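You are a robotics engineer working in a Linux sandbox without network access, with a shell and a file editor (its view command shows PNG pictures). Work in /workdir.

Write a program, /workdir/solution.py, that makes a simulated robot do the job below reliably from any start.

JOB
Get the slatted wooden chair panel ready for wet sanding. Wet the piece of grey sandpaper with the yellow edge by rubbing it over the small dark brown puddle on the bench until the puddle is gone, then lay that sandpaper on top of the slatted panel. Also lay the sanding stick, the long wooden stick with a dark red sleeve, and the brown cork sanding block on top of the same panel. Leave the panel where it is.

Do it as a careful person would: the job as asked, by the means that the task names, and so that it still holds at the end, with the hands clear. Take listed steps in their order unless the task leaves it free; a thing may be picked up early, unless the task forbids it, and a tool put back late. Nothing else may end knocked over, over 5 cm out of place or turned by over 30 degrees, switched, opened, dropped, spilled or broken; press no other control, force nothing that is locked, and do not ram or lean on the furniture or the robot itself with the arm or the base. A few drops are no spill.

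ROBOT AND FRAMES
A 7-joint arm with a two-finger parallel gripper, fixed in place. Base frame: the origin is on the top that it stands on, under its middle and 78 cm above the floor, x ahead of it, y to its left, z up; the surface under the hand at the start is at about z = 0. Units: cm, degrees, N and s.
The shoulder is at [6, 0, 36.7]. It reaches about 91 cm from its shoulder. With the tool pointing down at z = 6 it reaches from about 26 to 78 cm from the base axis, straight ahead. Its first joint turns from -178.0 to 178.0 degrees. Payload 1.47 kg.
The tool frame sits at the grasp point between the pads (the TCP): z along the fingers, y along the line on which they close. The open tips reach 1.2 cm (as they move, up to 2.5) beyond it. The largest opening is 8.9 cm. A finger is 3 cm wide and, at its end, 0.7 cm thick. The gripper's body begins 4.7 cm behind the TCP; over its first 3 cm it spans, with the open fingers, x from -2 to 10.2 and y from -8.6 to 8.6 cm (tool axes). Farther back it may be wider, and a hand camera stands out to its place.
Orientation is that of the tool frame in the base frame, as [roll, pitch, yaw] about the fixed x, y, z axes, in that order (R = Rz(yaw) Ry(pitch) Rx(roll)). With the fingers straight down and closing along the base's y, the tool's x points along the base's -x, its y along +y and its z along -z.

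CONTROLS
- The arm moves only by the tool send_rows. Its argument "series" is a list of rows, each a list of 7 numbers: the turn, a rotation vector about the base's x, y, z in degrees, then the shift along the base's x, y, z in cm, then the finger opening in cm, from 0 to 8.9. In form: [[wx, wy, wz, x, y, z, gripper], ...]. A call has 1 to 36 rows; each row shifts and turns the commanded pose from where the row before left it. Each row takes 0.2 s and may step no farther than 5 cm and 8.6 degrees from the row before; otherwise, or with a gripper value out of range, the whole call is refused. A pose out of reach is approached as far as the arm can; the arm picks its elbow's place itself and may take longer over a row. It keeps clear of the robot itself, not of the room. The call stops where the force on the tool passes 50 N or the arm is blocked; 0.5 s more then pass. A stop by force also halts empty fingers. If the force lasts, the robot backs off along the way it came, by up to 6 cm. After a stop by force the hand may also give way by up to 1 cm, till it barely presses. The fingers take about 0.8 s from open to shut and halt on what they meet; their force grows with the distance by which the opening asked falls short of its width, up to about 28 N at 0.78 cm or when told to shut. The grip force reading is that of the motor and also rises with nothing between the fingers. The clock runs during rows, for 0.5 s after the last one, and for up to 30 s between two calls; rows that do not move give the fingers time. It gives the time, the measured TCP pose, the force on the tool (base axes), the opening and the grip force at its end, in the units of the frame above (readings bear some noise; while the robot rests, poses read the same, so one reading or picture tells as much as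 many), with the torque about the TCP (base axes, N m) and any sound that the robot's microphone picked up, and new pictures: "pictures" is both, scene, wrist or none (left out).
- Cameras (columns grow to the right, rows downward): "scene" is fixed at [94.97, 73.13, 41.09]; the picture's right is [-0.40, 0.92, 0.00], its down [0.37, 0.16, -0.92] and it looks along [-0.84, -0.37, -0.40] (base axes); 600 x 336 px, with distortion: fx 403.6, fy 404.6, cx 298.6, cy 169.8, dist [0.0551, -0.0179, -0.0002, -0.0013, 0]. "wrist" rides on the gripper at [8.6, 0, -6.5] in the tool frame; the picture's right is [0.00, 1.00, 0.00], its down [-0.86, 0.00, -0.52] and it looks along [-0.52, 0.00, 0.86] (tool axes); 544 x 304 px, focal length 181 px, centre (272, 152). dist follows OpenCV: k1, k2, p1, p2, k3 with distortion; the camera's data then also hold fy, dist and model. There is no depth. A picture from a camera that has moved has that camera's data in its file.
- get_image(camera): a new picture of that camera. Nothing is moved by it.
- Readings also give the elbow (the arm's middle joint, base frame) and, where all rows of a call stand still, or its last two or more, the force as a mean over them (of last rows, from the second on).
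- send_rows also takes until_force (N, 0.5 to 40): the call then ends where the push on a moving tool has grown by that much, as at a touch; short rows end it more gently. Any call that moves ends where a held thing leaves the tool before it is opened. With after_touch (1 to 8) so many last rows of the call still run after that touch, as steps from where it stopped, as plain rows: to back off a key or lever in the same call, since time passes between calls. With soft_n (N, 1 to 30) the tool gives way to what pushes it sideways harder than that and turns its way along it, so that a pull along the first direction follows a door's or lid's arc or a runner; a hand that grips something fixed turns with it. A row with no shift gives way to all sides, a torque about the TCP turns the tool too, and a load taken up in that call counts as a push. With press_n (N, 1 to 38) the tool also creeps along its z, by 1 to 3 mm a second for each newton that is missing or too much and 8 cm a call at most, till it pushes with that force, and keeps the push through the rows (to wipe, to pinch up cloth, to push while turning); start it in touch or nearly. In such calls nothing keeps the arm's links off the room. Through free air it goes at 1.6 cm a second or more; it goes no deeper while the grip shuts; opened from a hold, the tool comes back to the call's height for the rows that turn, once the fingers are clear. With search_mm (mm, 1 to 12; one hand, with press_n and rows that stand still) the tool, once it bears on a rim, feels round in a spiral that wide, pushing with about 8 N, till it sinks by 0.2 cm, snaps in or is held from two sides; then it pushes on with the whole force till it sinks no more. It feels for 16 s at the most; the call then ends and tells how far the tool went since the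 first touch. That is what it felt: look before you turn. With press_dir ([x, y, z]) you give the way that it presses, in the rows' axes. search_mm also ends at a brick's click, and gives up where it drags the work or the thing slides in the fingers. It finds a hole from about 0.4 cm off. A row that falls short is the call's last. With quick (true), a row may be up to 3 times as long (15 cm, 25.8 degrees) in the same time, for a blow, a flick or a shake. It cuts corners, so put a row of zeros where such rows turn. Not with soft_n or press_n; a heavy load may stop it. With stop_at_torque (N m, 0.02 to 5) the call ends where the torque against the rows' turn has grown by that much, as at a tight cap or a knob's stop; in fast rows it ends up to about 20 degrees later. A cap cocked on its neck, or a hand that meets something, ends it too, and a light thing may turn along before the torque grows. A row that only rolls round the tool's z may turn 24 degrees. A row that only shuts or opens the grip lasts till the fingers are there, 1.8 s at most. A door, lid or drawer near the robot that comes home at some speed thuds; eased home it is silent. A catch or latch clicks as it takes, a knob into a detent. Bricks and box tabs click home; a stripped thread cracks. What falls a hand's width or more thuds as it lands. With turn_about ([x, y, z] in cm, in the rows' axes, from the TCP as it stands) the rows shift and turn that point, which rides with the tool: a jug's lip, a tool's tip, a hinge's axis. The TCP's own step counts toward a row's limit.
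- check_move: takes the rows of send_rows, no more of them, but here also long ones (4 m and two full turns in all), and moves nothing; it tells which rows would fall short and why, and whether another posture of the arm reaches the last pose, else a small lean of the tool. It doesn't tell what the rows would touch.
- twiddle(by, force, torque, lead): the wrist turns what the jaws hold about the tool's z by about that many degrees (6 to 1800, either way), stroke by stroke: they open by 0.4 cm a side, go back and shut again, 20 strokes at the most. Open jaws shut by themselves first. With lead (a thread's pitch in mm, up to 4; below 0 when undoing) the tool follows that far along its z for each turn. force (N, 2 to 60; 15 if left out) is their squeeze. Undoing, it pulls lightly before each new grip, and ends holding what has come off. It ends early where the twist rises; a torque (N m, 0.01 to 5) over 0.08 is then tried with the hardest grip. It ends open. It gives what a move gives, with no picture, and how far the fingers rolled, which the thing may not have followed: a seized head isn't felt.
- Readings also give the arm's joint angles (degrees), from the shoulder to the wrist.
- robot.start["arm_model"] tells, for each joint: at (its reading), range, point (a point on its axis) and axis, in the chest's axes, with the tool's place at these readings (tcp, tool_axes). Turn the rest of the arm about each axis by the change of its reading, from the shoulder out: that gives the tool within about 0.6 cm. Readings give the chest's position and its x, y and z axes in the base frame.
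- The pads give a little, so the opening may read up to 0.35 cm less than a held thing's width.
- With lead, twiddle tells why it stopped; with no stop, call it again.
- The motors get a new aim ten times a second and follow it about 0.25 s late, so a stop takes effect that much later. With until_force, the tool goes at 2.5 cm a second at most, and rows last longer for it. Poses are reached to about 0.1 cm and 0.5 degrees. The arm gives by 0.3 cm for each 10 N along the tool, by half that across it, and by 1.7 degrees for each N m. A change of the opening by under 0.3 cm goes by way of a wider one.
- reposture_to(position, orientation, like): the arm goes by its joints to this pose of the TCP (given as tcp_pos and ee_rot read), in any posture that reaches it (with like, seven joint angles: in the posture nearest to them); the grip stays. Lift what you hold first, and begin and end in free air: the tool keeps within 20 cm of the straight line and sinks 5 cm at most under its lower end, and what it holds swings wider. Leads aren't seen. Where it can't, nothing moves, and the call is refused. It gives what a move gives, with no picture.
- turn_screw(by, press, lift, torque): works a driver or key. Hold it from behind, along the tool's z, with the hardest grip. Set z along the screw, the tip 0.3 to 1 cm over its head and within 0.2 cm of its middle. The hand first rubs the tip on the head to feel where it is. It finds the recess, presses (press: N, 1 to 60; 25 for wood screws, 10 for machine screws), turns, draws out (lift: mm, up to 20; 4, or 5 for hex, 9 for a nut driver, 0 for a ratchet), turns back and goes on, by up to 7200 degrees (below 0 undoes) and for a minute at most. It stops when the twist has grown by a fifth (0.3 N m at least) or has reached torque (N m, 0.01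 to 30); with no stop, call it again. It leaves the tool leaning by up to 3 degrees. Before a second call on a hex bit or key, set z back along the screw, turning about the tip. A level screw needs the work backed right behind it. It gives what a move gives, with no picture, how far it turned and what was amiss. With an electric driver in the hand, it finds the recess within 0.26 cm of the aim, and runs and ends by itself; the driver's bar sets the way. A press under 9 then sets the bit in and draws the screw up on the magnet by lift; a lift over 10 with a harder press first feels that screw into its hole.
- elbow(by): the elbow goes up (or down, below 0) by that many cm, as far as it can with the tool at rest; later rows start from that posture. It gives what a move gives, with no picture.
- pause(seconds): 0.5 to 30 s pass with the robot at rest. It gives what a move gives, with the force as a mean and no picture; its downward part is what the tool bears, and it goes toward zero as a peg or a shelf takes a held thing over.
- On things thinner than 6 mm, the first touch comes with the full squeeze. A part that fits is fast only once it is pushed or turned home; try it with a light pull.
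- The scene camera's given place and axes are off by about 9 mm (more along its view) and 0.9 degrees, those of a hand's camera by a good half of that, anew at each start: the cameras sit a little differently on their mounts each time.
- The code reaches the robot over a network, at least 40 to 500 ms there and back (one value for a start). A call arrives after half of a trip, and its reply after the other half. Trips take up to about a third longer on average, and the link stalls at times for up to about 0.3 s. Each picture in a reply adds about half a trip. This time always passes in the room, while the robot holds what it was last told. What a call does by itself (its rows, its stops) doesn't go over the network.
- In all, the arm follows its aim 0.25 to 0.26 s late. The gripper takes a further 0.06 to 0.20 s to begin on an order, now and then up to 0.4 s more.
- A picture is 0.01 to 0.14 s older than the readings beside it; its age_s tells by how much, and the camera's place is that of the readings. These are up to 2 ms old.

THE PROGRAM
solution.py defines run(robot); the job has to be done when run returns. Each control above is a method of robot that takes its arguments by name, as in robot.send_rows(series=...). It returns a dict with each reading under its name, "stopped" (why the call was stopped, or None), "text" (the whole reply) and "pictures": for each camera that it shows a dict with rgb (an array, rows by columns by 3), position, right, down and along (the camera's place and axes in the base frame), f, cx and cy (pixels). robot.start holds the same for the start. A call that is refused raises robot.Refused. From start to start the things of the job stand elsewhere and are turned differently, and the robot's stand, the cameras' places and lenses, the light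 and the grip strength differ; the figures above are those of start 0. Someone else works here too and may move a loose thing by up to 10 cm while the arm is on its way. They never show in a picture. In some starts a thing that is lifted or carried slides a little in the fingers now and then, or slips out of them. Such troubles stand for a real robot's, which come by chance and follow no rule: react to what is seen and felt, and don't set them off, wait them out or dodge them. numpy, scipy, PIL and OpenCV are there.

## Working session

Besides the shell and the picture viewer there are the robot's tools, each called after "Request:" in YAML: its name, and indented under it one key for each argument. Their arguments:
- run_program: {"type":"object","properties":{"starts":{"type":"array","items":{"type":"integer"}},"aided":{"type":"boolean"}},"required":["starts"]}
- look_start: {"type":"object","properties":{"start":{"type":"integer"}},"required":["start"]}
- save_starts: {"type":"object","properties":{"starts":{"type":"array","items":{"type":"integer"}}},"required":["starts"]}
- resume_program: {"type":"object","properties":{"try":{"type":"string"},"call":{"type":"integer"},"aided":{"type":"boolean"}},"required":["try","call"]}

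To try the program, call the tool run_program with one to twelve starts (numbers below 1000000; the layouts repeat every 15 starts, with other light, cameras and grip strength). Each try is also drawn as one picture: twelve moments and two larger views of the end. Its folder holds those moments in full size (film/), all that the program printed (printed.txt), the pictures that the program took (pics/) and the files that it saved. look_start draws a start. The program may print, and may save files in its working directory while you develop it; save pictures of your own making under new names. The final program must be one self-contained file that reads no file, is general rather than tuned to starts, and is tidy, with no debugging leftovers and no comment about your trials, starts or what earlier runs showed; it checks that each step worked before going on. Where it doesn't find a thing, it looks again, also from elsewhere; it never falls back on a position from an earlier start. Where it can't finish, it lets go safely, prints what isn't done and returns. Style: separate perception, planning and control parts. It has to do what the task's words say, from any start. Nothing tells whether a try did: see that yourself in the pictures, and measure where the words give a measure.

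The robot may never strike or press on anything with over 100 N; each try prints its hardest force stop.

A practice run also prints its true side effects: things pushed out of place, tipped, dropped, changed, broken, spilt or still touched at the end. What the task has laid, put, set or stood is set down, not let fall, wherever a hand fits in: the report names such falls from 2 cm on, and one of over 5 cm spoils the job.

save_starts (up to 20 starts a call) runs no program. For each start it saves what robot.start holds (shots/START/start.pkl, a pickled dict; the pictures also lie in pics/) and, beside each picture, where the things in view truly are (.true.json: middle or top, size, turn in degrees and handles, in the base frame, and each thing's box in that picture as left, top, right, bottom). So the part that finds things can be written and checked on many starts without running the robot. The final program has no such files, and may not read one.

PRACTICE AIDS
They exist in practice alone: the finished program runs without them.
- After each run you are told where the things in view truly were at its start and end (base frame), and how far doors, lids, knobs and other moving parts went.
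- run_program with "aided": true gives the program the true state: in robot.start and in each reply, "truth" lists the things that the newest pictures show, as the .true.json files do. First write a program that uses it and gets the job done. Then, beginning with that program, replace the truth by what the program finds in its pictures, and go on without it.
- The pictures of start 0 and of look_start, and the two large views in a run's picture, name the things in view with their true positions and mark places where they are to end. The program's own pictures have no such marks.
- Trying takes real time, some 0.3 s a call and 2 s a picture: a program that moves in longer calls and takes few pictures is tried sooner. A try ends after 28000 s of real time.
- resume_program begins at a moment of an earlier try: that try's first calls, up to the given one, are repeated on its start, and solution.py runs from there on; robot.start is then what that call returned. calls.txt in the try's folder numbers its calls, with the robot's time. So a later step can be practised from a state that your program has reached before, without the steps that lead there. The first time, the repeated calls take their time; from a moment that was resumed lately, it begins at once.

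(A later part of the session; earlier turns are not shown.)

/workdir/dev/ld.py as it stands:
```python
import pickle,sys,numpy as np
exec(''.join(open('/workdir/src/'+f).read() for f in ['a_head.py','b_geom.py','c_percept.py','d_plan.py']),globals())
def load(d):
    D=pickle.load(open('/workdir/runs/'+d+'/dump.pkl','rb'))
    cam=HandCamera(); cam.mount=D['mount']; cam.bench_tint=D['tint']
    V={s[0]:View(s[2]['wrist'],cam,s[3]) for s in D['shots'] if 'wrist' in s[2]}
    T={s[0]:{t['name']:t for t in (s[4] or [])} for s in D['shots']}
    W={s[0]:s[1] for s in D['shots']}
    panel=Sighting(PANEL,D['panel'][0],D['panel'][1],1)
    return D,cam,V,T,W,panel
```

```bash
cd /workdir && cat src/c_percept.py
```

```text
# -------------------------------------------------------------------------------------------------- perception

PANEL_TOP = 2.7


def ramp(value, low, high):
    """0 at low, 1 at high, level beyond."""
    return np.clip((value - low) / (high - low), 0.0, 1.0)


def grid(centre, reach, cell, z):
    """A square of points on a level plane; rows run along y, columns along x."""
    ticks = np.arange(-round(reach / cell), round(reach / cell) + 1) * cell
    x, y = np.meshgrid(centre[0] + ticks, centre[1] + ticks)
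    return np.dstack([x, y, np.full_like(x, z)])


class HandCamera:
    """What stays the same through a run: the error of the mount (turn, shift) and the bench's tint in its pictures."""

    def __init__(self):
        self.mount = np.zeros(6)
        self.bench_tint = np.array([0.22, -0.02])


class View:
    """One wrist picture, as brightness and two tints: warmth (red over blue) and magenta (both over green)."""

    def __init__(self, picture, camera, opening, with_sheet=False):
        self.picture, self.camera, self.opening, self.with_sheet = picture, camera, opening, with_sheet
        rgb = np.log(cv2.GaussianBlur(picture["rgb"].astype(np.float32), (0, 0), 0.7) + 4)
        self.red, self.light, blue = cv2.split(rgb)
        self.tint = np.dstack([self.red - blue, self.red + blue - 2 * self.light])

    def frame(self, mount=None):
        mount = self.camera.mount if mount is None else mount
        axes = np.column_stack([self.picture[k] for k in ("right", "down", "along")])
        return self.picture["position"] + axes @ mount[3:], axes @ Rotation.from_rotvec(mount[:3], True).as_matrix()

    def pixels(self, points):
        origin, axes = self.frame()
        local = (points - origin) @ axes
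        flat = local[..., :2] / np.maximum(local[..., 2:], 1e-3) * self.picture["f"]
        return np.clip(flat + [self.picture["cx"], self.picture["cy"]], -1e4, 1e4).astype(np.float32)

    def ground(self, pixels, z, mount=None):
        """Where the rays through these pixels meet the height z."""
        origin, axes = self.frame(mount)
        flat = (pixels - [self.picture["cx"], self.picture["cy"]]) / self.picture["f"]
        rays = np.concatenate([flat, np.ones_like(flat[..., :1])], -1) @ axes.T
        return origin + rays * ((z - origin[2]) / np.minimum(rays[..., 2], -1e-3))[..., None]

    def clear(self):
        """1 where the picture shows the room, 0 where it shows the gripper or the sheet in it."""
        mask = np.ones(self.light.shape, np.float32)
        pitch = np.radians(CAMERA_PITCH)
        tool = np.array([[0, 1, 0], [-np.cos(pitch), 0, -np.sin(pitch)], [-np.sin(pitch), 0, np.cos(pitch)]])
        half, tip = self.opening / 2, tip_depth(self.opening)
        finger = [(x, half + y, tip - z) for x in (-1.7, 1.7)
                  for y, z in ((-0.2, -0.2), (1.0, -0.2), (1.8, 6), (-0.2, 6))]
        knuckle = [(x, y, z) for x in (-1.7, 1.8)
                   for y, z in ((half - 0.3, tip - 4.5), (half + 1.8, tip - 4.5), (half / 2 + 4.5, -6), (0, -6))]
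        sheet = [(x, y, tip + z) for x, y, z in ((7.5, 1.5, 0), (2, 5.2, 0), (-5, 5.2, 0), (7.5, 0, 0), (-5, 0, -2))]
        for part in (finger, knuckle, sheet) if self.with_sheet else (finger, knuckle):
            for side in (1, -1):
                local = (np.array(part) * [1, side, 1] - CAMERA_IN_TOOL) @ tool.T - self.camera.mount[3:]
                corners = local[:, :2] / local[:, 2:] * self.picture["f"] + [self.picture["cx"], self.picture["cy"]]
                cv2.fillConvexPoly(mask, cv2.convexHull(corners.astype(np.int32)), 0)
        mask[-14:] = 0
        return mask

    def sample(self, image, points):
        pixels = self.pixels(points)
        return cv2.remap(image.astype(np.float32), pixels[..., 0], pixels[..., 1], cv2.INTER_LINEAR)

    def weight(self, points):
        """How well the view shows these points: 0 if hidden, more from close by."""
        distance = np.linalg.norm(points - self.frame()[0], axis=-1)
        return (self.sample(self.clear(), points) > 0.99) * (30.0 / distance) ** 4

    def cue(self, name):
        """For each pixel, from 0 to 1, how well it fits a material."""
        warmth, magenta = cv2.split(self.tint - self.camera.bench_tint.astype(np.float32))
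        return CUES[name](warmth, magenta, self.light - np.percentile(self.light, 70))


class Change:
    """Where the wet sheet has turned up between two views from the same pose, which share their shine and shadows."""

    def __init__(self, earlier, later, panel):
        rows, columns = np.indices(later.red.shape)
        ground = later.ground(np.dstack([columns, rows]), 0.0)

        def before(image):
            return earlier.sample(image, ground)

        darker = before(earlier.red) - later.red
        darker -= np.median(darker)
        yellower = before(earlier.tint[..., 1]) - later.tint[..., 1]
        varnish, dark = before(earlier.cue("varnish")) > 0.5, before(earlier.cue("dark")) > 0.5
        off_panel = panel.distance(ground) > 0
        grey_part = np.select([varnish, dark, off_panel],
                              [later.cue("grey"), ramp(darker, -0.25, -0.45), ramp(darker, 0.08, 0.2)])
        yellow_edge = ramp(yellower, 0.12, 0.2) * (before(earlier.tint[..., 1]) < 0.05) * off_panel * ~varnish
        self.sheet = np.maximum(grey_part * (1 - later.cue("sleeve")) * (1 - later.cue("olive")), yellow_edge)
        self.sample, self.weight = later.sample, later.weight

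    def cue(self, _):
        return self.sheet


CUES = {
    "varnish": lambda warmth, magenta, light: (ramp(warmth, 0.25, 0.42) * ramp(magenta, 0.2, 0.1)
                                               * ramp(light, -1.2, -0.9)),
    "cork": lambda warmth, magenta, light: ramp(abs(warmth - magenta - 0.385), 0.255, 0.135) * ramp(light, -1.2, -0.9),
    "sleeve": lambda warmth, magenta, light: ramp(magenta, 0.15, 0.35) * ramp(warmth, -0.2, -0.05),
    "olive": lambda warmth, magenta, light: ramp(magenta, -0.02, -0.10) * ramp(warmth, 0.35, 0.2),
    "blue": lambda warmth, magenta, light: ramp(warmth, -0.14, -0.26) * ramp(light, -0.8, -0.5),
    "yellow": lambda warmth, magenta, light: ramp(magenta, -0.05, -0.14) * ramp(light, -0.3, -0.05),
    "grey": lambda warmth, magenta, light: ramp(warmth - magenta, 0.45, 0.3) * ramp(light, -1.2, -0.9),
    "dark": lambda warmth, magenta, light: ramp(light, -0.7, -0.9) * ramp(warmth, 0.6, 0.4) * ramp(magenta, 0.3, 0.15),
    "puddle": lambda warmth, magenta, light: ramp(warmth, 0.7, 1.1) * ramp(light, -0.4, -0.7),
}


@dataclass(frozen=True)
class Shape:
    """A thing seen from above: patches (cue, weight, u from, u to, v from, v to) in its own axes, at a height."""
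    length: float
    width: float
    thickness: float
    height: float
    patches: tuple
    period: float
    least_score: float

    @property
    def reach(self):
        return max(np.hypot(max(-u0, u1), max(-v0, v1)) for _, _, u0, u1, v0, v1 in self.patches)

    def kernels(self, yaw, cell):
        points = grid((0, 0), self.reach + cell, cell, 0)
        u, v = points @ heading(yaw), points @ heading(yaw + 90)
        kernels = {}
        for cue, weight, u0, u1, v0, v1 in self.patches:
            cover = (ramp(np.minimum(u - u0, u1 - u), -cell / 2, cell / 2)
                     * ramp(np.minimum(v - v0, v1 - v), -cell / 2, cell / 2))
            kernels[cue] = kernels.get(cue, 0) + (weight * cover / cover.sum()).astype(np.float32)
        return kernels


@dataclass(frozen=True)
class Sighting:
    """A shape found with its middle at pos (z: what it rests on) and its u axis toward yaw."""
    shape: Shape
    pos: np.ndarray
    yaw: float
    score: float

    @property
    def top(self):
        return self.pos[2] + self.shape.thickness

    def point(self, u, v=0.0):
        return self.pos + heading(self.yaw) * u + heading(self.yaw + 90) * v

    def local(self, points):
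        return (points - self.pos) @ heading(self.yaw), (points - self.pos) @ heading(self.yaw + 90)

    def covers(self, points, half_length, half_width):
        u, v = self.local(points)
        return (np.abs(u) < half_length) & (np.abs(v) < half_width)

    def distance(self, points):
        """How far the points lie outside its outline."""
        u, v = self.local(points)
        return np.hypot(np.maximum(abs(u) - self.shape.length / 2, 0), np.maximum(abs(v) - self.shape.width / 2, 0))

    def outline(self):
        """Points along its two long sides."""
        shares = np.linspace(-0.5, 0.5, int(self.shape.length / 2) + 2)
        return np.array([self.point(u * self.shape.length, v * self.shape.width) for u in shares for v in (-0.5, 0.5)])


def framed(cue, weight, u0, u1, v0, v1, rim, seam=0.0):
    """A patch of a material and, beyond a seam that counts for nothing, a rim all round where there is none."""
    return ((cue, weight, u0, u1, v0, v1),
            (cue, -weight * 0.3, u0, u1, v1 + seam, v1 + seam + rim),
            (cue, -weight * 0.3, u0, u1, v0 - seam - rim, v0 - seam),
            (cue, -weight * 0.2, u1 + seam, u1 + seam + rim, v0, v1),
            (cue, -weight * 0.2, u0 - seam - rim, u0 - seam, v0, v1))


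PANEL = Shape(62.2, 34.5, PANEL_TOP, PANEL_TOP, tuple(
    [("varnish", 0.15, u - 4.2, u + 4.2, -10, 10) for u in (-19, -6.35, 6.35, 19)]
    + [("varnish", -0.14, u - 1.9, u + 1.9, -9.5, 9.5) for u in (-25.4, -12.7, 0, 12.7, 25.4)]
    + [("varnish", 0.2, -29, 29, v - 3.4, v + 3.4) for v in (-13.8, 13.8)]
    + [("varnish", -0.15, -29, 29, v - 1.5, v + 1.5) for v in (-18.7, 18.7)]), 180, 0.5)
DRY_SHEET = Shape(10.4, 7.6, 0.5, 0.3, framed("blue", 0.6, -5.1, 3.5, -3.7, 3.7, 1.5)
                  + framed("yellow", 0.4, 3.6, 5.1, -3.6, 3.6, 1.5), 360, 0.4)
CREASED_SHEET = Shape(10.0, 5.0, 3.0, 1.2, framed("blue", 0.7, -4.5, 2.0, -1.7, 1.7, 1.5, 1.5)
                      + framed("yellow", 0.3, 2.8, 4.8, -1.5, 1.5, 1.5, 1.0), 360, 0.45)
WET_SHEET = Shape(8.0, 5.0, 3.0, 1.2, framed("sheet", 1.0, -3.2, 3.2, -1.7, 1.7, 2.0, 1.5), 180, 0.3)
STICK = Shape(36.6, 2.8, 2.7, 1.5, framed("sleeve", 0.7, 2.0, 17.0, -1.35, 1.35, 2.5, 0.3)
              + framed("olive", 0.3, -18.3, 0.5, -1.2, 1.2, 1.5), 360, 0.4)
BLOCK = Shape(11.0, 6.2, 3.0, 1.8, framed("cork", 1.0, -5.6, 5.6, -3.2, 3.2, 1.5, 0.4), 180, 0.5)
PUDDLE = Shape(5.0, 5.0, 0.0, 0.1, framed("puddle", 1.0, -1.7, 1.7, -1.7, 1.7, 3.0), 1, 0.3)


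def top_view(views, cue, points):
    """A cue on a plane, merged over views, with the weight that each point has."""
    weights = [view.weight(points) for view in views]
    total = np.sum(weights, axis=0)
    merged = np.sum([w * view.sample(view.cue(cue), points) for w, view in zip(weights, views)], axis=0)
    return merged / np.maximum(total, 1e-9), total


def best_match(views, shape, centre, reach, cell, yaws, where):
    points = grid(centre, reach + shape.reach + cell, cell, centre[2] + shape.height)
    maps = {}
    for cue in {patch[0] for patch in shape.patches}:
        values, weight = top_view(views, cue, points)
        maps[cue] = np.where(weight > 0, values, 0.3).astype(np.float32)
    allowed = (np.linalg.norm(points[..., :2] - centre[:2], axis=-1) <= reach) & (where(points) if where else True)
    best = None
    for yaw in yaws:
        score = sum(cv2.filter2D(maps[cue], -1, kernel) for cue, kernel in shape.kernels(yaw, cell).items()) * allowed
        peak = np.unravel_index(score.argmax(), score.shape)
        if best is None or score[peak] > best.score:
            best = Sighting(shape, at_height(points[peak], centre[2]), float(yaw), float(score[peak]))
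    return best


def find(views, shape, centre, reach, where=None):
    """The best fit of a shape that rests at centre's height, with its middle within reach and allowed by where."""
    turn = min(12.0, 70.0 / shape.reach)
    rough = best_match(views, shape, centre, reach, 0.5, np.arange(0, shape.period, turn), where)
    if rough.score < shape.least_score / 2:
        return None
    yaws = rough.yaw + np.linspace(-turn, turn, 13) if shape.period > 1 else [0.0]
    fine = best_match(views, shape, rough.pos, 1.5, 0.15, yaws, where)
    return fine if fine.score >= shape.least_score else None


def find_loose(views, shape, centre, reach, panel, others=()):
    """The best fit of a shape, whether on the bench or on the panel, with its middle well off the others."""
    def resting_at(z):
        return lambda points: np.all([(panel.distance(points) == 0) == (z > 0)]
                                     + [other.distance(points) > 2.5 for other in others], axis=0)

    fits = [find(views, shape, at_height(centre, z), reach, resting_at(z)) for z in (0.0, PANEL_TOP)]
    return max(filter(None, fits), key=lambda seen: seen.score, default=None)


def bench_tint(views):
    """The commonest tint among the bright, greyish spots within the arm's reach."""
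    points = grid(SHOULDER, 80, 1.0, 0)
    within = np.linalg.norm(points[..., :2] - SHOULDER[:2], axis=-1) < 80

    def bright(view):
        return within & (view.weight(points) > 0) & (view.sample(view.light, points) > np.median(view.light))

    tints = np.vstack([view.sample(view.tint, points)[bright(view)] for view in views])
    guess = np.array([0.24, -0.02])
    for window in (0.2, 0.12, 0.1, 0.1):
        guess = np.median(tints[np.linalg.norm(tints - guess, axis=1) < window], axis=0)
    return guess


def relief(view, points):
    """The fine pattern of a surface as seen from straight above."""
    light = view.sample(view.light, points)
    return cv2.GaussianBlur(light, (0, 0), 1.0) - cv2.GaussianBlur(light, (0, 0), 4.0)


def tie_points(first, second, panel):
    """Pixels of two views that show the same spot of the bench or the panel, with that spot's height."""
    cell, half, slack = 0.25, 14, 10
    ties = []
    for z in (0.0, PANEL_TOP):
        points = grid(panel.pos, 70, cell, z)
        usable = (first.weight(points) > 0.02) & (second.weight(points) > 0.02)
        usable &= panel.covers(points, 34, 21) if z else ~panel.covers(points, 32, 19)
        usable = ndimage.minimum_filter(usable, 2 * half + 5, mode="constant")
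        a, b = relief(first, points), relief(second, points)
        for row, col in np.argwhere(usable[2 * half:-2 * half:half, 2 * half:-2 * half:half]) * half + 2 * half:
            wide = half + slack
            fit = cv2.matchTemplate(b[row - wide:row + wide + 1, col - wide:col + wide + 1],
                                    a[row - half:row + half + 1, col - half:col + half + 1], cv2.TM_CCOEFF_NORMED)
            top = np.argwhere(fit > fit.max() - 0.1)
            if fit.max() > 0.7 and np.ptp(top, axis=0).max() <= 4 and 0 < top.min() and top.max() < 2 * slack:
                down, right = np.average(top, axis=0, weights=fit[tuple(top.T)] - fit.max() + 0.1) - slack
                spot = points[row, col]
                ties.append([*first.pixels(spot), *second.pixels(spot + [right * cell, down * cell, 0]), z])
    return np.array(ties).reshape(-1, 5)


def fit_mount(views, panel):
    """The turn and shift of the hand camera on its mount that make the views agree best."""
    pairs = [(a, b, tie_points(a, b, panel)) for k, a in enumerate(views) for b in views[:k]]

    def misfit(mount):
        apart = [(a.ground(t[:, :2], t[:, 4], mount) - b.ground(t[:, 2:4], t[:, 4], mount))[:, :2].ravel()
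                 for a, b, t in pairs]
        return np.concatenate(apart + [mount * 0.3])

    return optimize.least_squares(misfit, np.zeros(6), loss="soft_l1", f_scale=0.1).x


def liquid_depth(before, after, site):
    """How much browner than bare bench each spot round site is.  before shows the bench with the untouched puddle."""
    points = grid(site, 9.0, 0.15, 0.0)
    bare = before.sample(before.tint[..., 0], points)
    puddle = ndimage.binary_dilation(before.sample(before.cue("puddle"), points) > 0.3, iterations=3)
    bare = np.clip(bare * 100 + 100, 0, 255).astype(np.uint8)
    bare = cv2.inpaint(bare, puddle.astype(np.uint8), 8, cv2.INPAINT_TELEA)
    shown = (after.weight(points) > 0) & (np.linalg.norm(points - at_height(site, 0), axis=-1) < 9)
    browner = after.sample(after.tint[..., 0], points) - bare / 100.0
    browner = cv2.GaussianBlur(browner - np.median(browner[shown]), (0, 0), 1.0)
    return points, np.maximum(browner - 0.2, 0) * shown


def liquid_left(before, after, site):
    """The share of the puddle that is still there, and the spot where most of it lies."""
    points, depth = liquid_depth(before, after, site)
    gathered = ndimage.gaussian_filter(depth, 10)
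    share = depth.sum() / liquid_depth(before, before, site)[1].sum()
    return float(share), points[np.unravel_index(gathered.argmax(), gathered.shape)]
```

```bash
cd /workdir && cat src/d_plan.py src/e_control.py
```

```text
# ---------------------------------------------------------------------------------------------------- planning

ARM_SPAN, WRIST_TO_TCP, WRIST_OFFSET = 64.9, 24.7, 7.6
FINGER_ROOM = 0.9


@dataclass(frozen=True)
class Item:
    """A thing to be gripped at hold along its own axis, and laid within leeway of spot on the panel.

    A spot is (u, v), with u away from the robot and v toward the side where the work begins.
    """
    name: str
    shape: Shape
    spot: tuple
    leeway: float
    hold: float = 0.0


SANDPAPER = Item("sandpaper", DRY_SHEET, (6.35, -8.5), 4.0)
SANDING_STICK = Item("sanding stick", STICK, (0.0, 2.0), 2.2, 2.0)
SANDING_BLOCK = Item("sanding block", BLOCK, (-6.35, 10.0), 2.5)
ITEMS = (SANDPAPER, SANDING_STICK, SANDING_BLOCK)


def in_reach(pose, margin=1.0):
    z = pose.axes[:, 2]
    flange = pose.pos - WRIST_TO_TCP * z - SHOULDER
    along = flange @ z
    return np.hypot(along, np.linalg.norm(flange - along * z) - WRIST_OFFSET) < ARM_SPAN - margin


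def survey_pose(direction, distance=42.0, tilt=CAMERA_PITCH):
    return Pose(polar(direction, distance, 38.0), direction, heading(direction) * tilt)


FIRST_SURVEY = [survey_pose(d) for d in range(-50, 91, 35)]
WIDE_SURVEY = ([survey_pose(d, 52.0) for d in range(100, -81, -36)]
               + [survey_pose(d, 45.0, 5.0) for d in range(-80, 101, 45)])


def view_pose(point, height=30.0, aside=0.0):
    """A pose that shows point from above, a little over the middle of the picture and so clear of the fingers."""
    direction = bearing(point) + np.degrees(aside / radius(point))
    tilt = float(np.clip((radius(point) - 34) * 1.5, 0, CAMERA_PITCH))
    distance = min(radius(point) + height * np.tan(np.radians(CAMERA_PITCH - tilt - 8)), 76.0)
    pose = Pose(polar(direction, distance, height), direction, heading(direction) * tilt)
    return pose.moved(-pose.axes @ CAMERA_IN_TOOL)


def clearance(points, obstacles):
    return min((other.distance(points).min() for other in obstacles), default=np.inf)


def free_side(site, yaw, obstacles):
    """The level direction across yaw in which there is most room round site."""
    return max((heading(yaw + 90), heading(yaw - 90)),
               key=lambda side: sum(clearance(site + side * d, obstacles) for d in (4, 10)))


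def plan_pinch(sheet, opening, misses):
    """Fingertips on the sheet just short of its middle, leaning outward as far as the reach demands."""
    direction = bearing(sheet.pos)
    for inward in (1.5, 2.5, 3.5):
        point = sheet.pos - heading(direction) * (inward - 0.7 * (misses % 2))
        for tilt in range(17, 41):
            pose = tips_at(point, direction, heading(direction) * tilt, opening)
            if in_reach(pose):
                return pose
    return None


def plan_grasp(item, seen, obstacles, misses):
    """A grasp across the thing, near its hold and upright if possible, and the room that its fingers have there."""
    yaw = bearing(seen.pos) + wrap(seen.yaw - bearing(seen.pos), 180)
    ahead, outward = heading(yaw), heading(yaw + 90) * (seen.shape.width / 2 + FINGER_ROOM + 0.7)
    fingers = np.array([ahead * x + outward * y for x in (-1.5, 1.5) for y in (-1, 1)])
    wanted = (0.0, 1.0, -1.0)[misses % 3]
    rated = []
    for along, aside, tilt in product(range(-3, 4), (0.0, -0.4, 0.4), (0, 10, 20, 30)):
        middle = seen.point(item.hold + along, aside)
        pose = tips_at(middle + UP * 0.4, yaw, ahead * tilt, seen.shape.width)
        if in_reach(pose) and in_reach(pose.moved(UP * 8)):
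            room = clearance(middle + fingers, obstacles)
            rated.append((abs(along - wanted) * 0.2 + abs(aside) + tilt * 0.04 - min(room, 0.9) * 2, pose, room))
    return min(rated, key=lambda option: option[0])[1:] if rated else (None, 0.0)


def plan_spot(item, panel, source):
    """The item as it is to lie on the panel.  What is laid first lies farthest from source."""
    panel = replace(panel, yaw=bearing(panel.pos) + wrap(panel.yaw - bearing(panel.pos), 180))
    u, v = item.spot
    middle = panel.point(u, v * np.sign(panel.local(source)[1]))
    return Sighting(item.shape, at_height(middle, PANEL_TOP), panel.yaw, 1.0)


def turned_to(grasp, pivot, target, turn):
    """The pose that carries pivot, which rides with the tool at grasp, to target and turns it about the vertical."""
    spin = Rotation.from_euler("z", turn, degrees=True).as_matrix()
    return Pose(target + spin @ (grasp.pos - pivot), grasp.yaw + turn, spin @ grasp.lean)


def plan_set_down(grasp, seen, spot):
    """The pose that lays the grasped thing at spot, by the smaller turn that the wrist allows."""
    turn = wrap(spot.yaw - seen.yaw, 180)
    options = [turned_to(grasp, seen.pos, spot.pos, t) for t in (turn, turn - 180 * np.sign(turn))]
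    return min(options, key=lambda pose: abs(pose.twist) > 120)


def highest_under(seen, target, turn, obstacles):
    """The height of the tallest thing that is passed over on the straight way from seen to target."""
    way = np.vstack([replace(seen, pos=seen.pos + t * (target - seen.pos), yaw=seen.yaw + t * turn).outline()
                     for t in np.linspace(0, 1, 30)])
    return max([PANEL_TOP] + [other.top for other in obstacles if other.distance(way).min() < 1.0])


def lies_on(panel, seen):
    """Whether the thing lies wholly within the slatted part of the panel."""
    return bool(panel.covers(seen.outline(), 25.0, PANEL.width / 2).all())


def rub_strokes(start, size):
    """To and fro across the spot under start, in three lanes."""
    ahead, left = heading(start.yaw), heading(start.yaw + 90)
    corners = [(0, 1), (0, -1), (-0.6, -1), (-0.6, 1), (0.6, 1), (0.6, -1), (0, 0)]
    return [start.moved((ahead * a + left * b) * size) for a, b in corners]


def run_up(site, side, obstacles):
    """How far before site a stroke toward side can begin, so that the sheet has room."""
    return next((d for d in range(5, 0, -1) if clearance(site - side * d, obstacles) > 5.0), 0)


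# ----------------------------------------------------------------------------------------------------- control

ROW_SHIFT, ROW_TURN, ROWS_PER_CALL = 4.8, 8.2, 36
SAFE_HEIGHT = 11.0


def blend(a, b, t, around):
    """The pose at share t of the way, on a line or round the first joint; the last joint never passes its stop."""
    pos = a.pos + t * (b.pos - a.pos)
    if around:
        pos = polar(bearing(a.pos) + t * (bearing(b.pos) - bearing(a.pos)),
                    radius(a.pos) + t * (radius(b.pos) - radius(a.pos)), pos[2])
    return Pose(pos, bearing(pos) + a.twist + t * (b.twist - a.twist), a.lean + t * (b.lean - a.lean))


def steps_between(a, b, step, around=False):
    """Turns and shifts, one pair a row, that lead from pose a to pose b."""
    count = max(1, int(np.ceil(np.linalg.norm(b.pos - a.pos) / step)))
    while True:
        poses = [blend(a, b, k / count, around) for k in range(count + 1)]
        turns = [Rotation.from_matrix(q.axes @ p.axes.T).as_rotvec(degrees=True) for p, q in zip(poses, poses[1:])]
        shifts = np.diff([p.pos for p in poses], axis=0)
        if (np.linalg.norm(turns, axis=1).max() <= ROW_TURN * min(1.0, 0.3 + step / ROW_SHIFT)
                and np.linalg.norm(shifts, axis=1).max() <= ROW_SHIFT):
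            return np.hstack([turns, shifts]).tolist()
        count += 1


class Arm:
    """Keeps the commanded pose and turns goals into rows.  Moves return False if something stopped them."""

    def __init__(self, robot):
        self.robot = robot
        self.reply = robot.start
        self.aim = Pose.from_reading(self.reply)
        self.opening = WIDE_OPEN

    @property
    def width(self):
        return self.reply["width"]

    @property
    def gripping(self):
        return self.reply["grip_force"] > 3

    @property
    def tips(self):
        return self.aim.pos + tip_offset(self.aim, self.width)

    def _send(self, rows, goal, **options):
        for first in range(0, len(rows), ROWS_PER_CALL):
            self.reply = self.robot.send_rows(series=rows[first:first + ROWS_PER_CALL], **options)
            if self.reply["stopped"]:
                break
        reached, stopped = Pose.from_reading(self.reply), bool(self.reply["stopped"])
        astray = stopped or "press_n" in options or np.linalg.norm(reached.pos - goal.pos) > 0.5
        self.aim = reached if astray else goal
        return not stopped

    def follow(self, goals, step=4.0, around=False, settle=0, **options):
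        steps = [s for a, b in zip([self.aim] + goals, goals) for s in steps_between(a, b, step, around)]
        return self._send([s + [self.opening] for s in steps + [[0.0] * 6] * settle], goals[-1], **options)

    def move(self, goal, **options):
        return self.follow([goal], **options)

    def travel(self, goal, opening=WIDE_OPEN):
        """Takes the empty hand to goal, rising first if it is low."""
        if self.aim.pos[2] < SAFE_HEIGHT:
            self.move(self.aim.level(SAFE_HEIGHT + 2))
        self.opening = opening
        self.move(goal, around=True, settle=1)

    def grip(self, openings, **options):
        """Passes through these openings, one a row, with the tool at rest."""
        self.opening = float(openings[-1])
        return self._send([[0.0] * 6 + [float(o)] for o in openings], self.aim, **options)

    def squeeze(self, **options):
        """Shuts the fingers and waits until they have come to rest."""
        for _ in range(4):
            before = self.width
            self.grip([0.0] * 3, **options)
            if self.gripping and abs(self.width - before) < 0.1:
                break

    def touch_down(self, depth, force, step=0.3):
        """Sinks by up to depth; tells whether the tool met something."""
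        return not self.move(self.aim.moved(-UP * depth), step=step, until_force=force)

    def pause(self, seconds):
        self.reply = self.robot.pause(seconds=seconds)

    def reposture(self, goal):
        """Goes to a pose with the arm in its upright plane and the last joint near the middle of its range."""
        try:
            self.reply = self.robot.reposture_to(
                position=goal.pos.tolist(), orientation=Rotation.from_matrix(goal.axes).as_euler("xyz", True).tolist(),
                like=[bearing(goal.pos), -30, 0, 145, 0, 25, 0])
            self.aim = Pose.from_reading(self.reply)
        except self.robot.Refused:
            self.travel(goal)
```

```bash
cd /workdir && cat src/f_job.py
```

```text
# --------------------------------------------------------------------------------------------------------- job

DOWN = [0, 0, -1]
LOOSE_OPENING, DRAW_LENGTH = 1.0, 10.0
SHEET_HANG, CARRY_LIFT = 3.8, 1.7
FEW_DROPS, MOST_LIQUID_LEFT = 0.05, 0.15
ATTEMPTS = 14


class Unfinished(Exception):
    """A step cannot be done."""


class Missed(Exception):
    """The thing did not come into the fingers."""


class Slipped(Exception):
    """The thing has left the fingers."""


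class Bench:
    """Takes the hand camera round and keeps track of where things are."""

    def __init__(self, arm):
        self.arm = arm
        self.camera = HandCamera()
        self.panel = self.puddle = self.bare_view = None
        self.survey_views = []
        self.seen, self.surveyed = {}, {}
        self.sheet_creased = self.sheet_wet = False

    def last_view(self, with_sheet=False):
        return View(self.arm.reply["pictures"]["wrist"], self.camera, self.arm.width, with_sheet)

    def look(self, pose=None):
        """A picture with the hand at rest, from pose or from where it is."""
        if pose:
            self.arm.travel(pose)
        self.arm.grip([self.arm.opening], pictures="wrist")
        return self.last_view()

    def obstacles(self, item, above=-1.0):
        """All known things but this item whose tops are above that height."""
        things = [self.panel] + [seen for other, seen in self.seen.items() if other is not item]
        return [seen for seen in things if seen.top > above]

    def search(self, item, views, centre=SHOULDER, reach=92):
        """Notes where the views show the item, if they do."""
        for shape in (item.shape, CREASED_SHEET) if item is SANDPAPER and self.sheet_creased else (item.shape,):
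            seen = find_loose(views, shape, centre, reach, self.panel)
            if seen:
                self.seen[item] = seen
                return seen
        return None

    def survey(self):
        start_view = self.last_view()
        self.arm.reposture(survey_pose(float(np.clip(bearing(self.arm.aim.pos), -50, 90))))
        for poses in (FIRST_SURVEY, WIDE_SURVEY):
            self.survey_views += [(pose, self.look(pose)) for pose in poses]
            views = [view for _, view in self.survey_views]
            self.camera.bench_tint = bench_tint(views)
            self.panel = find(views, PANEL, at_height(SHOULDER, 0), 75)
            if self.panel:
                break
        else:
            raise Unfinished("the panel was not found")
        self.camera.mount = fit_mount(views + [start_view], self.panel)
        self.panel = find(views, PANEL, self.panel.pos, 3) or self.panel
        for item in ITEMS:
            self.search(item, views)
        self.surveyed = dict(self.seen)

    def refit_panel(self):
        self.panel = find([self.look(view_pose(self.panel.pos, 42))], PANEL, self.panel.pos, 11) or self.panel

    def locate(self, item):
        """Where the item is now, seen from straight above; if it is not where it was, it is sought from elsewhere."""
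        if item is SANDPAPER and self.sheet_wet:
            return self.locate_wet_sheet()
        for lost in (item not in self.seen, True):
            if lost and not self.search(item, [self.look(pose) for pose in WIDE_SURVEY]):
                continue
            for height, aside in ((28, 0), (30, 0), (36, -8), (32, 8)):
                guess = self.seen[item].pos
                seen = self.search(item, [self.look(view_pose(guess, height + guess[2], aside))], guess, 20)
                if seen and gap(seen.pos, guess) < 5:
                    return seen
        raise Unfinished(f"the {item.name} was not found")

    def moved_since_survey(self, view):
        """The stick and the block, if the view shows them elsewhere than the survey did."""
        moved = []
        for item, then in self.surveyed.items():
            if item is not SANDPAPER:
                now = self.search(item, [view], self.seen[item].pos, 10) or self.seen[item]
                moved += [now] if then.distance(now.outline()).max() > 1.5 else []
        return moved

    def locate_wet_sheet(self):
        """Wet, the sheet has the colour of the bench, so it is sought as a change since the survey."""
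        guess = self.seen[SANDPAPER].pos
        around = grid(guess, 8, 2, guess[2])
        ranked = sorted(self.survey_views, key=lambda pair: -np.mean(pair[1].weight(around) ** 0.25))
        for reach, (pose, earlier) in zip((9, 9, 20, 20, 35), ranked[:2] + ranked):
            view = self.look(pose)
            change = Change(earlier, view, self.panel)
            seen = find_loose([change], WET_SHEET, guess, reach, self.panel, self.moved_since_survey(view))
            if seen:
                self.seen[SANDPAPER] = seen
                return seen
        raise Unfinished("the wet sandpaper was not found")

    def still_there(self, seen):
        """A last look from just over the thing."""
        now = find([self.look()], seen.shape, seen.pos, 4)
        if now is None:
            return False
        along, across = seen.local(now.pos)
        return abs(along) < 2.0 and abs(across) < 0.8 and abs(wrap(now.yaw - seen.yaw, 180)) < 12

    def find_puddle(self):
        """The puddle shines from some sides, so the view in which it is darkest is kept."""
        guess, reach = self.locate(SANDPAPER).pos, 35
        for height, aside in ((30, 0), (24, 0), (24, -7), (24, 7), (40, 15), (40, -15), (30, 0), (24, 0)):
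            view = self.look(view_pose(guess, height, aside))
            seen = find([view], PUDDLE, at_height(guess, 0), reach, lambda points: self.panel.distance(points) > 2)
            if seen and gap(seen.pos, guess) < 4 and (self.puddle is None or seen.score > self.puddle.score):
                self.puddle, self.bare_view = seen, view
                if seen.score > 0.75:
                    break
            if seen:
                guess, reach = seen.pos, 6
        if self.puddle is None:
            raise Unfinished("the puddle was not found")


class Job:
    def __init__(self, robot):
        self.arm = Arm(robot)
        self.bench = Bench(self.arm)
        self.refused = robot.Refused
        self.liquid, self.wiped = 1.0, False
        self.laid, self.set_downs = dict.fromkeys(ITEMS, False), dict.fromkeys(ITEMS, 0)

    def spot(self, item):
        bench = self.bench
        return plan_spot(item, bench.panel, bench.puddle.pos if bench.puddle else bench.panel.point(0, 1))

    def holds(self, item):
        return self.arm.width > (0.07 if item is SANDPAPER else 0.9)

    def confirm_hold(self, item):
        self.arm.squeeze()
        if not self.holds(item):
            raise Slipped

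    def carry(self, item, goals, **options):
        """Follows the goals with the item in hand.  If something stops the arm, the item is put down there."""
        arrived = self.arm.follow(goals, **options)
        if not (arrived and self.arm.gripping and self.holds(item)):
            self.confirm_hold(item)
        if not arrived:
            self.let_go()
            raise Slipped

    def let_go(self):
        """Sets down what the fingers may hold, and takes the hand up."""
        arm = self.arm
        if arm.opening < 1.5:
            if arm.width > 0.07:
                arm.touch_down(max(arm.tips[2], 0) + 0.5, 2.5)
            arm.grip([arm.width + 0.5] + [min(max(arm.width + 1.6, 4.0), WIDE_OPEN)] * 2)
        arm.move(arm.aim.moved(UP * 5), step=1.5)

    # Sandpaper

    def pinch_sheet(self, sheet, misses):
        """Presses two fingertips on the sheet and draws them together, so that a fold rises between them."""
        arm = self.arm
        opening = 4.5 + 0.5 * min(misses, 2)
        pinch = plan_pinch(sheet, opening, misses)
        if pinch is None:
            raise Unfinished("the sandpaper is out of reach")
        arm.travel(pinch.moved(UP * 7 - heading(pinch.yaw) * 4), opening)
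        if sheet.shape is DRY_SHEET and not self.bench.still_there(sheet):
            raise Missed
        arm.move(pinch.moved(UP * 3.5))
        if not arm.touch_down(4.5, 3):
            raise Missed
        press = dict(press_n=7 + 2 * min(misses, 3), press_dir=DOWN)
        arm.grip([opening] * 2 + list(np.arange(opening - 1, 0, -1)), **press)
        arm.squeeze(**press)
        self.bench.sheet_creased = True
        if arm.width > 1.5:
            arm.grip([opening] * 2)
            raise Missed
        arm.move(arm.aim.moved(UP * 3 - heading(pinch.yaw) * 1.5), step=1.5)
        if not self.holds(SANDPAPER):
            raise Missed
        return pinch

    def lower_sheet(self, pinch, point, height):
        """Carries the pinched sheet at that height and sets it down on point, as flat as it lay when it was taken."""
        arm = self.arm
        yaw = bearing(point)
        down = tips_at(point, yaw, heading(yaw) * np.linalg.norm(pinch.lean), 0)
        level = down.pos[2] - point[2] + height
        self.carry(SANDPAPER, [arm.aim.level(level), down.level(level), down.moved(UP * 1.5)], step=3.0)
        arm.touch_down(2.2 + point[2], 1.5)
        self.confirm_hold(SANDPAPER)

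    def rub(self, centre, side, end):
        """Rubs the sheet to and fro over centre, first pressing and then lightly, and draws it off slowly to end.

        For the light strokes the fold sits loose between the fingers, since a squeezed sheet takes up less.
        """
        arm = self.arm
        self.carry(SANDPAPER, [arm.aim.moved(side * d) for d in (2.5, -2.5, 0)], step=0.8, press_n=2, press_dir=DOWN)
        light = arm.aim.moved(UP * 0.25)
        arm.grip([LOOSE_OPENING] * 2)
        arm.follow(rub_strokes(light, 2.5), step=0.55)
        arm.pause(3)
        arm.move(light.moved(-side * run_up(centre, side, self.bench.obstacles(SANDPAPER))), step=0.35)
        arm.follow([light.moved(end - centre), light.moved(end - centre - UP * 0.2)], step=0.15)
        self.confirm_hold(SANDPAPER)

    def wipe_puddle(self, pinch):
        """Rubs the puddle and looks at the result, then goes over what is left for as long as that helps."""
        arm, bench = self.arm, self.bench
        site = rest = bench.puddle.pos
        side = free_side(site, bearing(site), bench.obstacles(SANDPAPER))
        for _ in range(4):
            self.lower_sheet(pinch, rest, max(arm.tips[2], 3.0))
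            bench.sheet_wet = True
            self.rub(rest, side, rest + side * (DRAW_LENGTH - max((rest - site) @ side, 0)))
            lifted = arm.aim.moved(UP * 4)
            beside = lifted.moved(at_height(site - arm.tips, 0) + side * (DRAW_LENGTH + 1) - heading(lifted.yaw) * 2)
            self.carry(SANDPAPER, [lifted, beside], step=2.0, settle=1, pictures="wrist")
            before = self.liquid
            self.liquid, rest = liquid_left(bench.bare_view, bench.last_view(with_sheet=True), site)
            if self.liquid < FEW_DROPS or before - 0.01 < self.liquid < MOST_LIQUID_LEFT:
                break
        self.wiped = True

    def bring_sheet(self, sheet, spot, misses):
        arm = self.arm
        pinch = self.pinch_sheet(sheet, misses)
        if not self.wiped:
            self.wipe_puddle(pinch)
        floor = highest_under(replace(sheet, pos=arm.tips), spot.pos, 0, self.bench.obstacles(SANDPAPER))
        self.lower_sheet(pinch, spot.pos, floor + SHEET_HANG)
        self.spread_sheet()

    def spread_sheet(self):
        """Opens the fingers while they press on the sheet, which draws the fold flat again."""
        arm = self.arm
        arm.grip([0.0] * 3 + list(np.arange(0.5, 5.6, 0.5)) + [5.5] * 2, press_n=5, press_dir=DOWN)
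        arm.move(arm.aim.moved(UP * 5), step=1.0)

    # Stick and block

    def draw_clear(self, seen, obstacles):
        """Presses on a thing with shut fingers and draws it away from its neighbour, to make room for a finger."""
        arm = self.arm
        away = free_side(seen.pos, seen.yaw, obstacles)
        yaw = bearing(seen.pos) + wrap(angle_of(away) - bearing(seen.pos), 180)
        top = tips_at(at_height(seen.pos - away * 0.3, seen.top), yaw, np.zeros(3), 0)
        arm.travel(top.moved(UP * 6), 0.0)
        arm.move(top.moved(UP * 2))
        if arm.touch_down(3.0, 3):
            arm.move(arm.aim.moved(away * 3.2), step=0.4, press_n=6, press_dir=DOWN)

    def pick(self, item, seen, misses):
        arm, width = self.arm, item.shape.width
        obstacles = self.bench.obstacles(item, above=seen.pos[2] + 1.0)
        grasp, room = plan_grasp(item, seen, obstacles, misses)
        if grasp is None:
            raise Unfinished(f"the {item.name} is out of reach")
        if room < 0.4 and misses % 2:
            self.draw_clear(seen, obstacles)
            raise Missed
        arm.travel(grasp.moved(UP * 9), width + 2 * FINGER_ROOM)
        if not self.bench.still_there(seen):
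            raise Missed
        arm.move(grasp.moved(UP * 4.5))
        if arm.touch_down(4.5, 4, step=0.5):
            if arm.aim.pos[2] > grasp.pos[2] + 1.0:
                raise Missed
            arm.move(arm.aim.moved(UP * 0.4))
        arm.squeeze()
        if not self.holds(item) or arm.width > width + 0.7:
            arm.grip([min(max(arm.width, width) + 2 * FINGER_ROOM, WIDE_OPEN)] * 2)
            raise Missed
        return arm.aim

    def bring_tool(self, item, seen, spot, misses):
        arm = self.arm
        grasp = self.pick(item, seen, misses)
        down = plan_set_down(grasp, seen, spot)
        floor = highest_under(seen, spot.pos, down.yaw - grasp.yaw, self.bench.obstacles(item))
        level = down.pos[2] - PANEL_TOP + floor + CARRY_LIFT
        self.carry(item, [grasp.level(level)], step=1.5)
        self.carry(item, [down.level(level)], step=2.5)
        arm.touch_down(arm.tips[2], 5)
        if not self.holds(item):
            raise Slipped
        arm.grip([arm.width + 0.5] + [item.shape.width + 1.6] * 2)
        arm.move(arm.aim.moved(UP * 5), step=1.5)

    # The whole job

    def is_settled(self, item, seen, spot, misses):
        """At its own spot an item is out of the others' way; failing that twice, anywhere on the panel will do."""
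        if item is SANDPAPER and not self.wiped:
            return False
        at_spot = spot.distance(seen.outline()).max() < item.leeway
        return self.laid[item] and (at_spot or max(self.set_downs[item], misses) >= 2)

    def bring(self, item):
        """Looks for the item and takes it to its spot, until a look shows it there.  Tells whether it was handled."""
        bench = self.bench
        if item is SANDPAPER and bench.puddle is None:
            bench.find_puddle()
        misses = 0
        for attempt in range(ATTEMPTS):
            self.laid[item] = False
            seen, spot = bench.locate(item), self.spot(item)
            self.laid[item] = lies_on(bench.panel, seen)
            if self.is_settled(item, seen, spot, misses):
                return attempt > 0
            try:
                if item is SANDPAPER:
                    self.bring_sheet(seen, spot, misses)
                else:
                    self.bring_tool(item, seen, spot, misses)
                bench.seen[item] = spot
                self.set_downs[item] += 1
            except Missed:
                misses += 1
            except Slipped:
                bench.seen[item], misses = replace(seen, pos=at_height(self.arm.tips, 0)), 0
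        raise Unfinished(f"the {item.name} could not be brought to its spot")

    def attempt(self, step, *arguments):
        """Runs a step; if it cannot be finished, says why and lets go."""
        try:
            return step(*arguments)
        except (Unfinished, self.refused) as trouble:
            print("Trouble:", trouble)
            self.let_go()
            return None

    def do(self):
        """Goes through the items until a round finds nothing left to handle."""
        self.bench.survey()
        for _ in range(3):
            if not any([self.attempt(self.bring, item) for item in ITEMS]):
                break
            self.bench.refit_panel()

    def not_done(self):
        steps = ["wipe up the puddle"] if self.liquid > MOST_LIQUID_LEFT else []
        return steps + [f"lay the {item.name} on the panel" for item in ITEMS if not self.laid[item]]


def run(robot):
    job = Job(robot)
    job.attempt(job.do)
    print("Not done: " + "; ".join(job.not_done()) if job.not_done() else "Done.")
```

```bash
cd /workdir && cat dev/res4.py dev/res5.py dev/hook.py; ls runs | tail -30; python3 dev/res4.py '044_*'
```

```text
exec(open('/workdir/dev/ld.py').read())
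import glob,os,re,json
def lin(x):
    x=x/255.; return np.where(x<0.04045,x/12.92,((np.abs(x)+.055)/1.055)**2.4)
C=0.1; cells=[]; rows=[]
for d in sorted(sum([glob.glob('/workdir/runs/'+a) for a in sys.argv[1:]],[]),key=lambda d:int(re.findall(r'start(\d+)',d)[0])):
    n=d.split('/')[-1]; D,cam,V,T,W,panel=load(n); site=D['puddle']; pts=grid(site+[2,-2,0],10,C,0); r=np.linalg.norm(pts-site,axis=-1)
    b=View(D['bare'],cam,8.9); v=V[sorted(V)[-2]]
    L=[np.log(lin(q.sample(q.picture['rgb'],pts))+1e-3).astype(np.float32) for q in (b,v)]
    w0=L[0][...,0]-L[0][...,2]; pud=(w0-np.median(w0)>1.1)&(r<5); full=np.percentile((w0-np.median(w0))[pud],60)
    paper=ndimage.binary_dilation(b.sample(b.cue('blue'),pts)>0.8,iterations=6)&(r>4)
    bad=ndimage.binary_dilation(pud,iterations=4)|paper
    B=cv2.inpaint(np.clip(w0*100+100,0,255).astype(np.uint8),bad.astype(np.uint8),8,cv2.INPAINT_TELEA)/100.-1
    g0=L[0][...,1]; G0=cv2.inpaint(np.clip(g0*50+250,0,255).astype(np.uint8),bad.astype(np.uint8),8,cv2.INPAINT_TELEA)/50.
    l=L[1]; M=(v.weight(pts)>0)&(b.weight(pts)>0)&~paper
    dd=l[...,0]-l[...,2]-B; dd-=np.median(dd[M]); dd=cv2.GaussianBlur(dd,(0,0),0.7)*2.4/full
    dk=G0-l[...,1]; dk-=np.median(dk[M]); m=ndimage.binary_opening((dd>0.22)&(dk>0.2)&M,iterations=1); lab,k=ndimage.label(m); P=[]
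    for j in range(1,k+1):
        top=np.percentile(dd[lab==j],75)
        if top>0.3: P.append((dd[lab==j].sum()*C*C/top*1.08,top))
        else: m[lab==j]=0
    y=[sum(a for a,q in P)]+[100*sum(a*max(q-c,0) for a,q in P)/(pud.sum()*C*C*(2.4-c)) for c in (0,.3,.45)]
    par=json.load(open(d+'/par.json')) if os.path.exists(d+'/par.json') else {}
    rows.append((par,y)); print(n,*par.values(),'| pud %.0f A%.0f %.0f/%.1f/%.1f'%(pud.sum()*C*C,*y))
    im=v.sample(v.picture['rgb'],pts)[...,::-1]; im=(im*170/np.median(im[...,1])).clip(0,255).astype(np.uint8)
    if os.environ.get('M'): im[m&~ndimage.binary_erosion(m)]=(255,0,0)
    im=im[::-1].copy(); cv2.putText(im,'%s %.0f'%(n[9:],y[1]),(4,14),0,0.5,(0,0,255),1); cells.append(im)
print('mean',np.mean([r[1] for r in rows],0).round(1))
for k in rows[0][0]:
    lv=sorted({r[0][k] for r in rows})
    if len(lv)>1: print(k,'  '.join('%s: %s'%(v,np.mean([r[1] for r in rows if r[0][k]==v],0).round(1)) for v in lv))
while len(cells)%6: cells.append(cells[0]*0)
cv2.imwrite('/workdir/tmp/a.png',np.vstack([np.hstack(cells[i:i+6]) for i in range(0,len(cells),6)]))
exec(open('/workdir/dev/ld.py').read())
import glob,json,re,os
from PIL import Image
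cam=HandCamera()
def view(f,op=8.9):
    J=json.load(open(f)); P={k:np.array(v) if isinstance(v,list) else v for k,v in J.items()}; P['rgb']=np.array(Image.open(f[:-4]+'png').convert('RGB')); return View(P,cam,op)
rows=[]
for d in sorted(sum([glob.glob('/workdir/runs/'+a) for a in sys.argv[1:]],[])):
    F=sorted(glob.glob(d+'/pics/*_wrist.json')); Vs=[view(f) for f in F]
    cam.bench_tint=bench_tint(Vs[1:6]); pud=find(Vs[6:9],PUDDLE,np.array([57.,40,0]),28); site=pud.pos; pts=grid(site+[1.5,-1.5,0],9.5,0.095,0)
    near=[k for k,v in enumerate(Vs) if v.picture['position'][2]<20 and gap(v.picture['position'],site)<16 and k>8]
    first=max(range(6,9),key=lambda k:Vs[k].weight(pts).mean()); wipes=[k for k in near if abs((Vs[k].picture['position']-site)@heading(bearing(site)+90))>7]
    later=max(range(wipes[-1]+1,len(Vs)),key=lambda k:(Vs[k].weight(pts)**0.25).mean())
    ims=[]
    for k in [first]+(wipes if os.environ.get('ALL') else wipes[-1:])+[later]:
        v=Vs[k]; im=v.sample(v.picture['rgb'],pts)[::-1,:,::-1].clip(0,255).astype(np.uint8).copy()
        cv2.putText(im,'%s #%s'%(d.split('start')[-1],F[k][-14:-11]),(4,14),0,0.45,(0,0,255),1); ims.append(im)
    print(d.split('/')[-1],'passes',len(wipes),[round(liquid_left(Vs[first],View(Vs[k].picture,cam,0.2,True),site)[0],3) for k in wipes],'calls',len(open(d+'/calls.txt').readlines()))
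    rows+=ims
while len(rows)%6: rows.append(rows[0]*0)
cv2.imwrite('/workdir/tmp/a.png',np.vstack([np.hstack(rows[i:i+6]) for i in range(0,len(rows),6)]))


import pickle, traceback
_run = run
_SKIP = ('call', '_send', 'follow', 'run', 'do', '<module>', 'attempt', 'noted_send', 'g', '_run_code', '_run_module_as_main', 'move')
class _Spy:
    def __init__(s, robot):
        s._r = robot; s.start = robot.start; s.Refused = robot.Refused; s.n = 0; s.log = open('log.txt', 'w'); s.shots = []
    def note(s, *a):
        s.log.write('   # ' + ' '.join(map(str, a)) + '\n'); s.log.flush()
    def __getattr__(s, name):
        f = getattr(s._r, name)
        def call(**k):
            r = f(**k); s.n += 1
            who = [fr.name for fr in traceback.extract_stack() if fr.name not in _SKIP][-4:]
            T = ' '.join('%s%s%s' % (t['name'][-5:], t['centre'], ('y%d t%d' % (t['yaw'], t['tilt'])) if 'yaw' in t else '') for t in r.get('truth', []) if t['name'] in ('grey sandpaper', 'sanding stick', 'sanding block')) if r.get('pictures') else ''
            s.log.write('%d t%s %s p%s F%s w%s g%s %s %s %s\n' % (s.n, r.get('time_s'), '/'.join(who), r.get('tcp_pos'), r.get('contact_force'), r.get('width'), r.get('grip_force'), str(r.get('stopped') or '')[8:70], r.get('sound', ''), T)); s.log.flush()
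            if r.get('pictures'): s.shots.append((s.n, who, r['pictures'], r.get('width'), r.get('truth'), r.get('tcp_pos')))
            return r
        return call
def _fmt(r):
    if isinstance(r, Sighting): return 'L%.0f %s y%.0f s%.2f' % (r.shape.length, r.pos.round(1), r.yaw, r.score)
    if isinstance(r, tuple): return ' '.join(_fmt(x) for x in r)
    if isinstance(r, Pose): return 'pose%s y%.0f l%.0f' % (r.pos.round(1), r.yaw, np.linalg.norm(r.lean))
    return str(np.round(r, 3)) if isinstance(r, (float, np.ndarray)) else str(r)
def run(robot):
    spy = _Spy(robot); init = Job.__init__; jobs = []; G = globals(); events = []
    def spy_init(self, r): init(self, r); jobs.append(self)
    Job.__init__ = spy_init
    def traced(f, name):
        def g(*a, **k):
            try: r = f(*a, **k)
            except Exception as e:
                spy.note(name, 'raised', repr(e)); events.append('%s:%s@%d' % (name, type(e).__name__, spy.n)); raise
            if r is not None or name in ('find_loose',): spy.note(name, _fmt(r))
            if name == 'liquid_left': events.append('left%.3f' % r[0])
            return r
        return g
    old = {n: G[n] for n in ('find_loose', 'liquid_left', 'plan_grasp', 'plan_pinch', 'highest_under')}
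    for n in old: G[n] = traced(old[n], n)
    meth = [(c, n, getattr(c, n)) for c, n in ((Job, 'bring_sheet'), (Job, 'bring_tool'), (Bench, 'still_there'))]
    for c, n, f in meth: setattr(c, n, traced(f, n))
    send = Arm._send
    def noted_send(self, rows, goal, **o):
        r = send(self, rows, goal, **o); e = np.array(self.reply['tcp_pos']) - goal.pos
        if r and 'press_n' not in o and np.linalg.norm(e) > 0.3: spy.note('off', e.round(2))
        return r
    Arm._send = noted_send; meth.append((Arm, '_send', send))
    try:
        _run(spy)
        b = jobs[0].bench
        if b.puddle: b.look(view_pose(b.puddle.pos, 24)); b.look(view_pose(b.panel.pos, 42))
    finally:
        Job.__init__ = init; j = jobs[0].bench; G.update(old)
        for c, n, f in meth: setattr(c, n, f)
        print(' '.join(events))
        pickle.dump(dict(shots=spy.shots, start=robot.start['pictures'], mount=j.camera.mount, tint=j.camera.bench_tint,
                         panel=j.panel and (j.panel.pos, j.panel.yaw), puddle=j.puddle and j.puddle.pos, bare=j.bare_view and j.bare_view.picture), open('dump.pkl', 'wb'))
042_start3
042_start4
042_start5
042_start7
042_start8
042_start9
043_start2000
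043_start2001
043_start2002
043_start2003
043_start2004
043_start2005
043_start2006
043_start2007
043_start2008
043_start2009
043_start2010
043_start2011
044_start368
044_start383
044_start398
044_start413
044_start428
044_start443
044_start458
044_start473
044_start488
044_start503
044_start518
044_start533
044_start368 33 | pud 14 A3 8/5.7/4.4
044_start383 52 | pud 14 A12 20/9.8/3.8
044_start398 70 | pud 14 A18 24/9.4/1.9
044_start413 88 | pud 14 A22 30/13.0/4.5
044_start428 33 | pud 14 A11 18/9.6/4.4
044_start443 52 | pud 14 A7 10/3.7/0.7
044_start458 70 | pud 14 A10 15/6.9/2.1
044_start473 88 | pud 14 A34 41/12.6/5.0
044_start488 33 | pud 13 A12 22/12.2/6.5
044_start503 52 | pud 14 A2 3/1.0/0.4
044_start518 70 | pud 14 A7 11/5.6/3.0
044_start533 88 | pud 13 A17 21/5.9/2.1
mean [13.  18.7  7.9  3.2]
rel 33: [ 8.8 16.1  9.2  5.1]  52: [ 7.2 10.7  4.8  1.6]  70: [11.8 17.1  7.3  2.3]  88: [24.3 31.  10.5  3.9]
```

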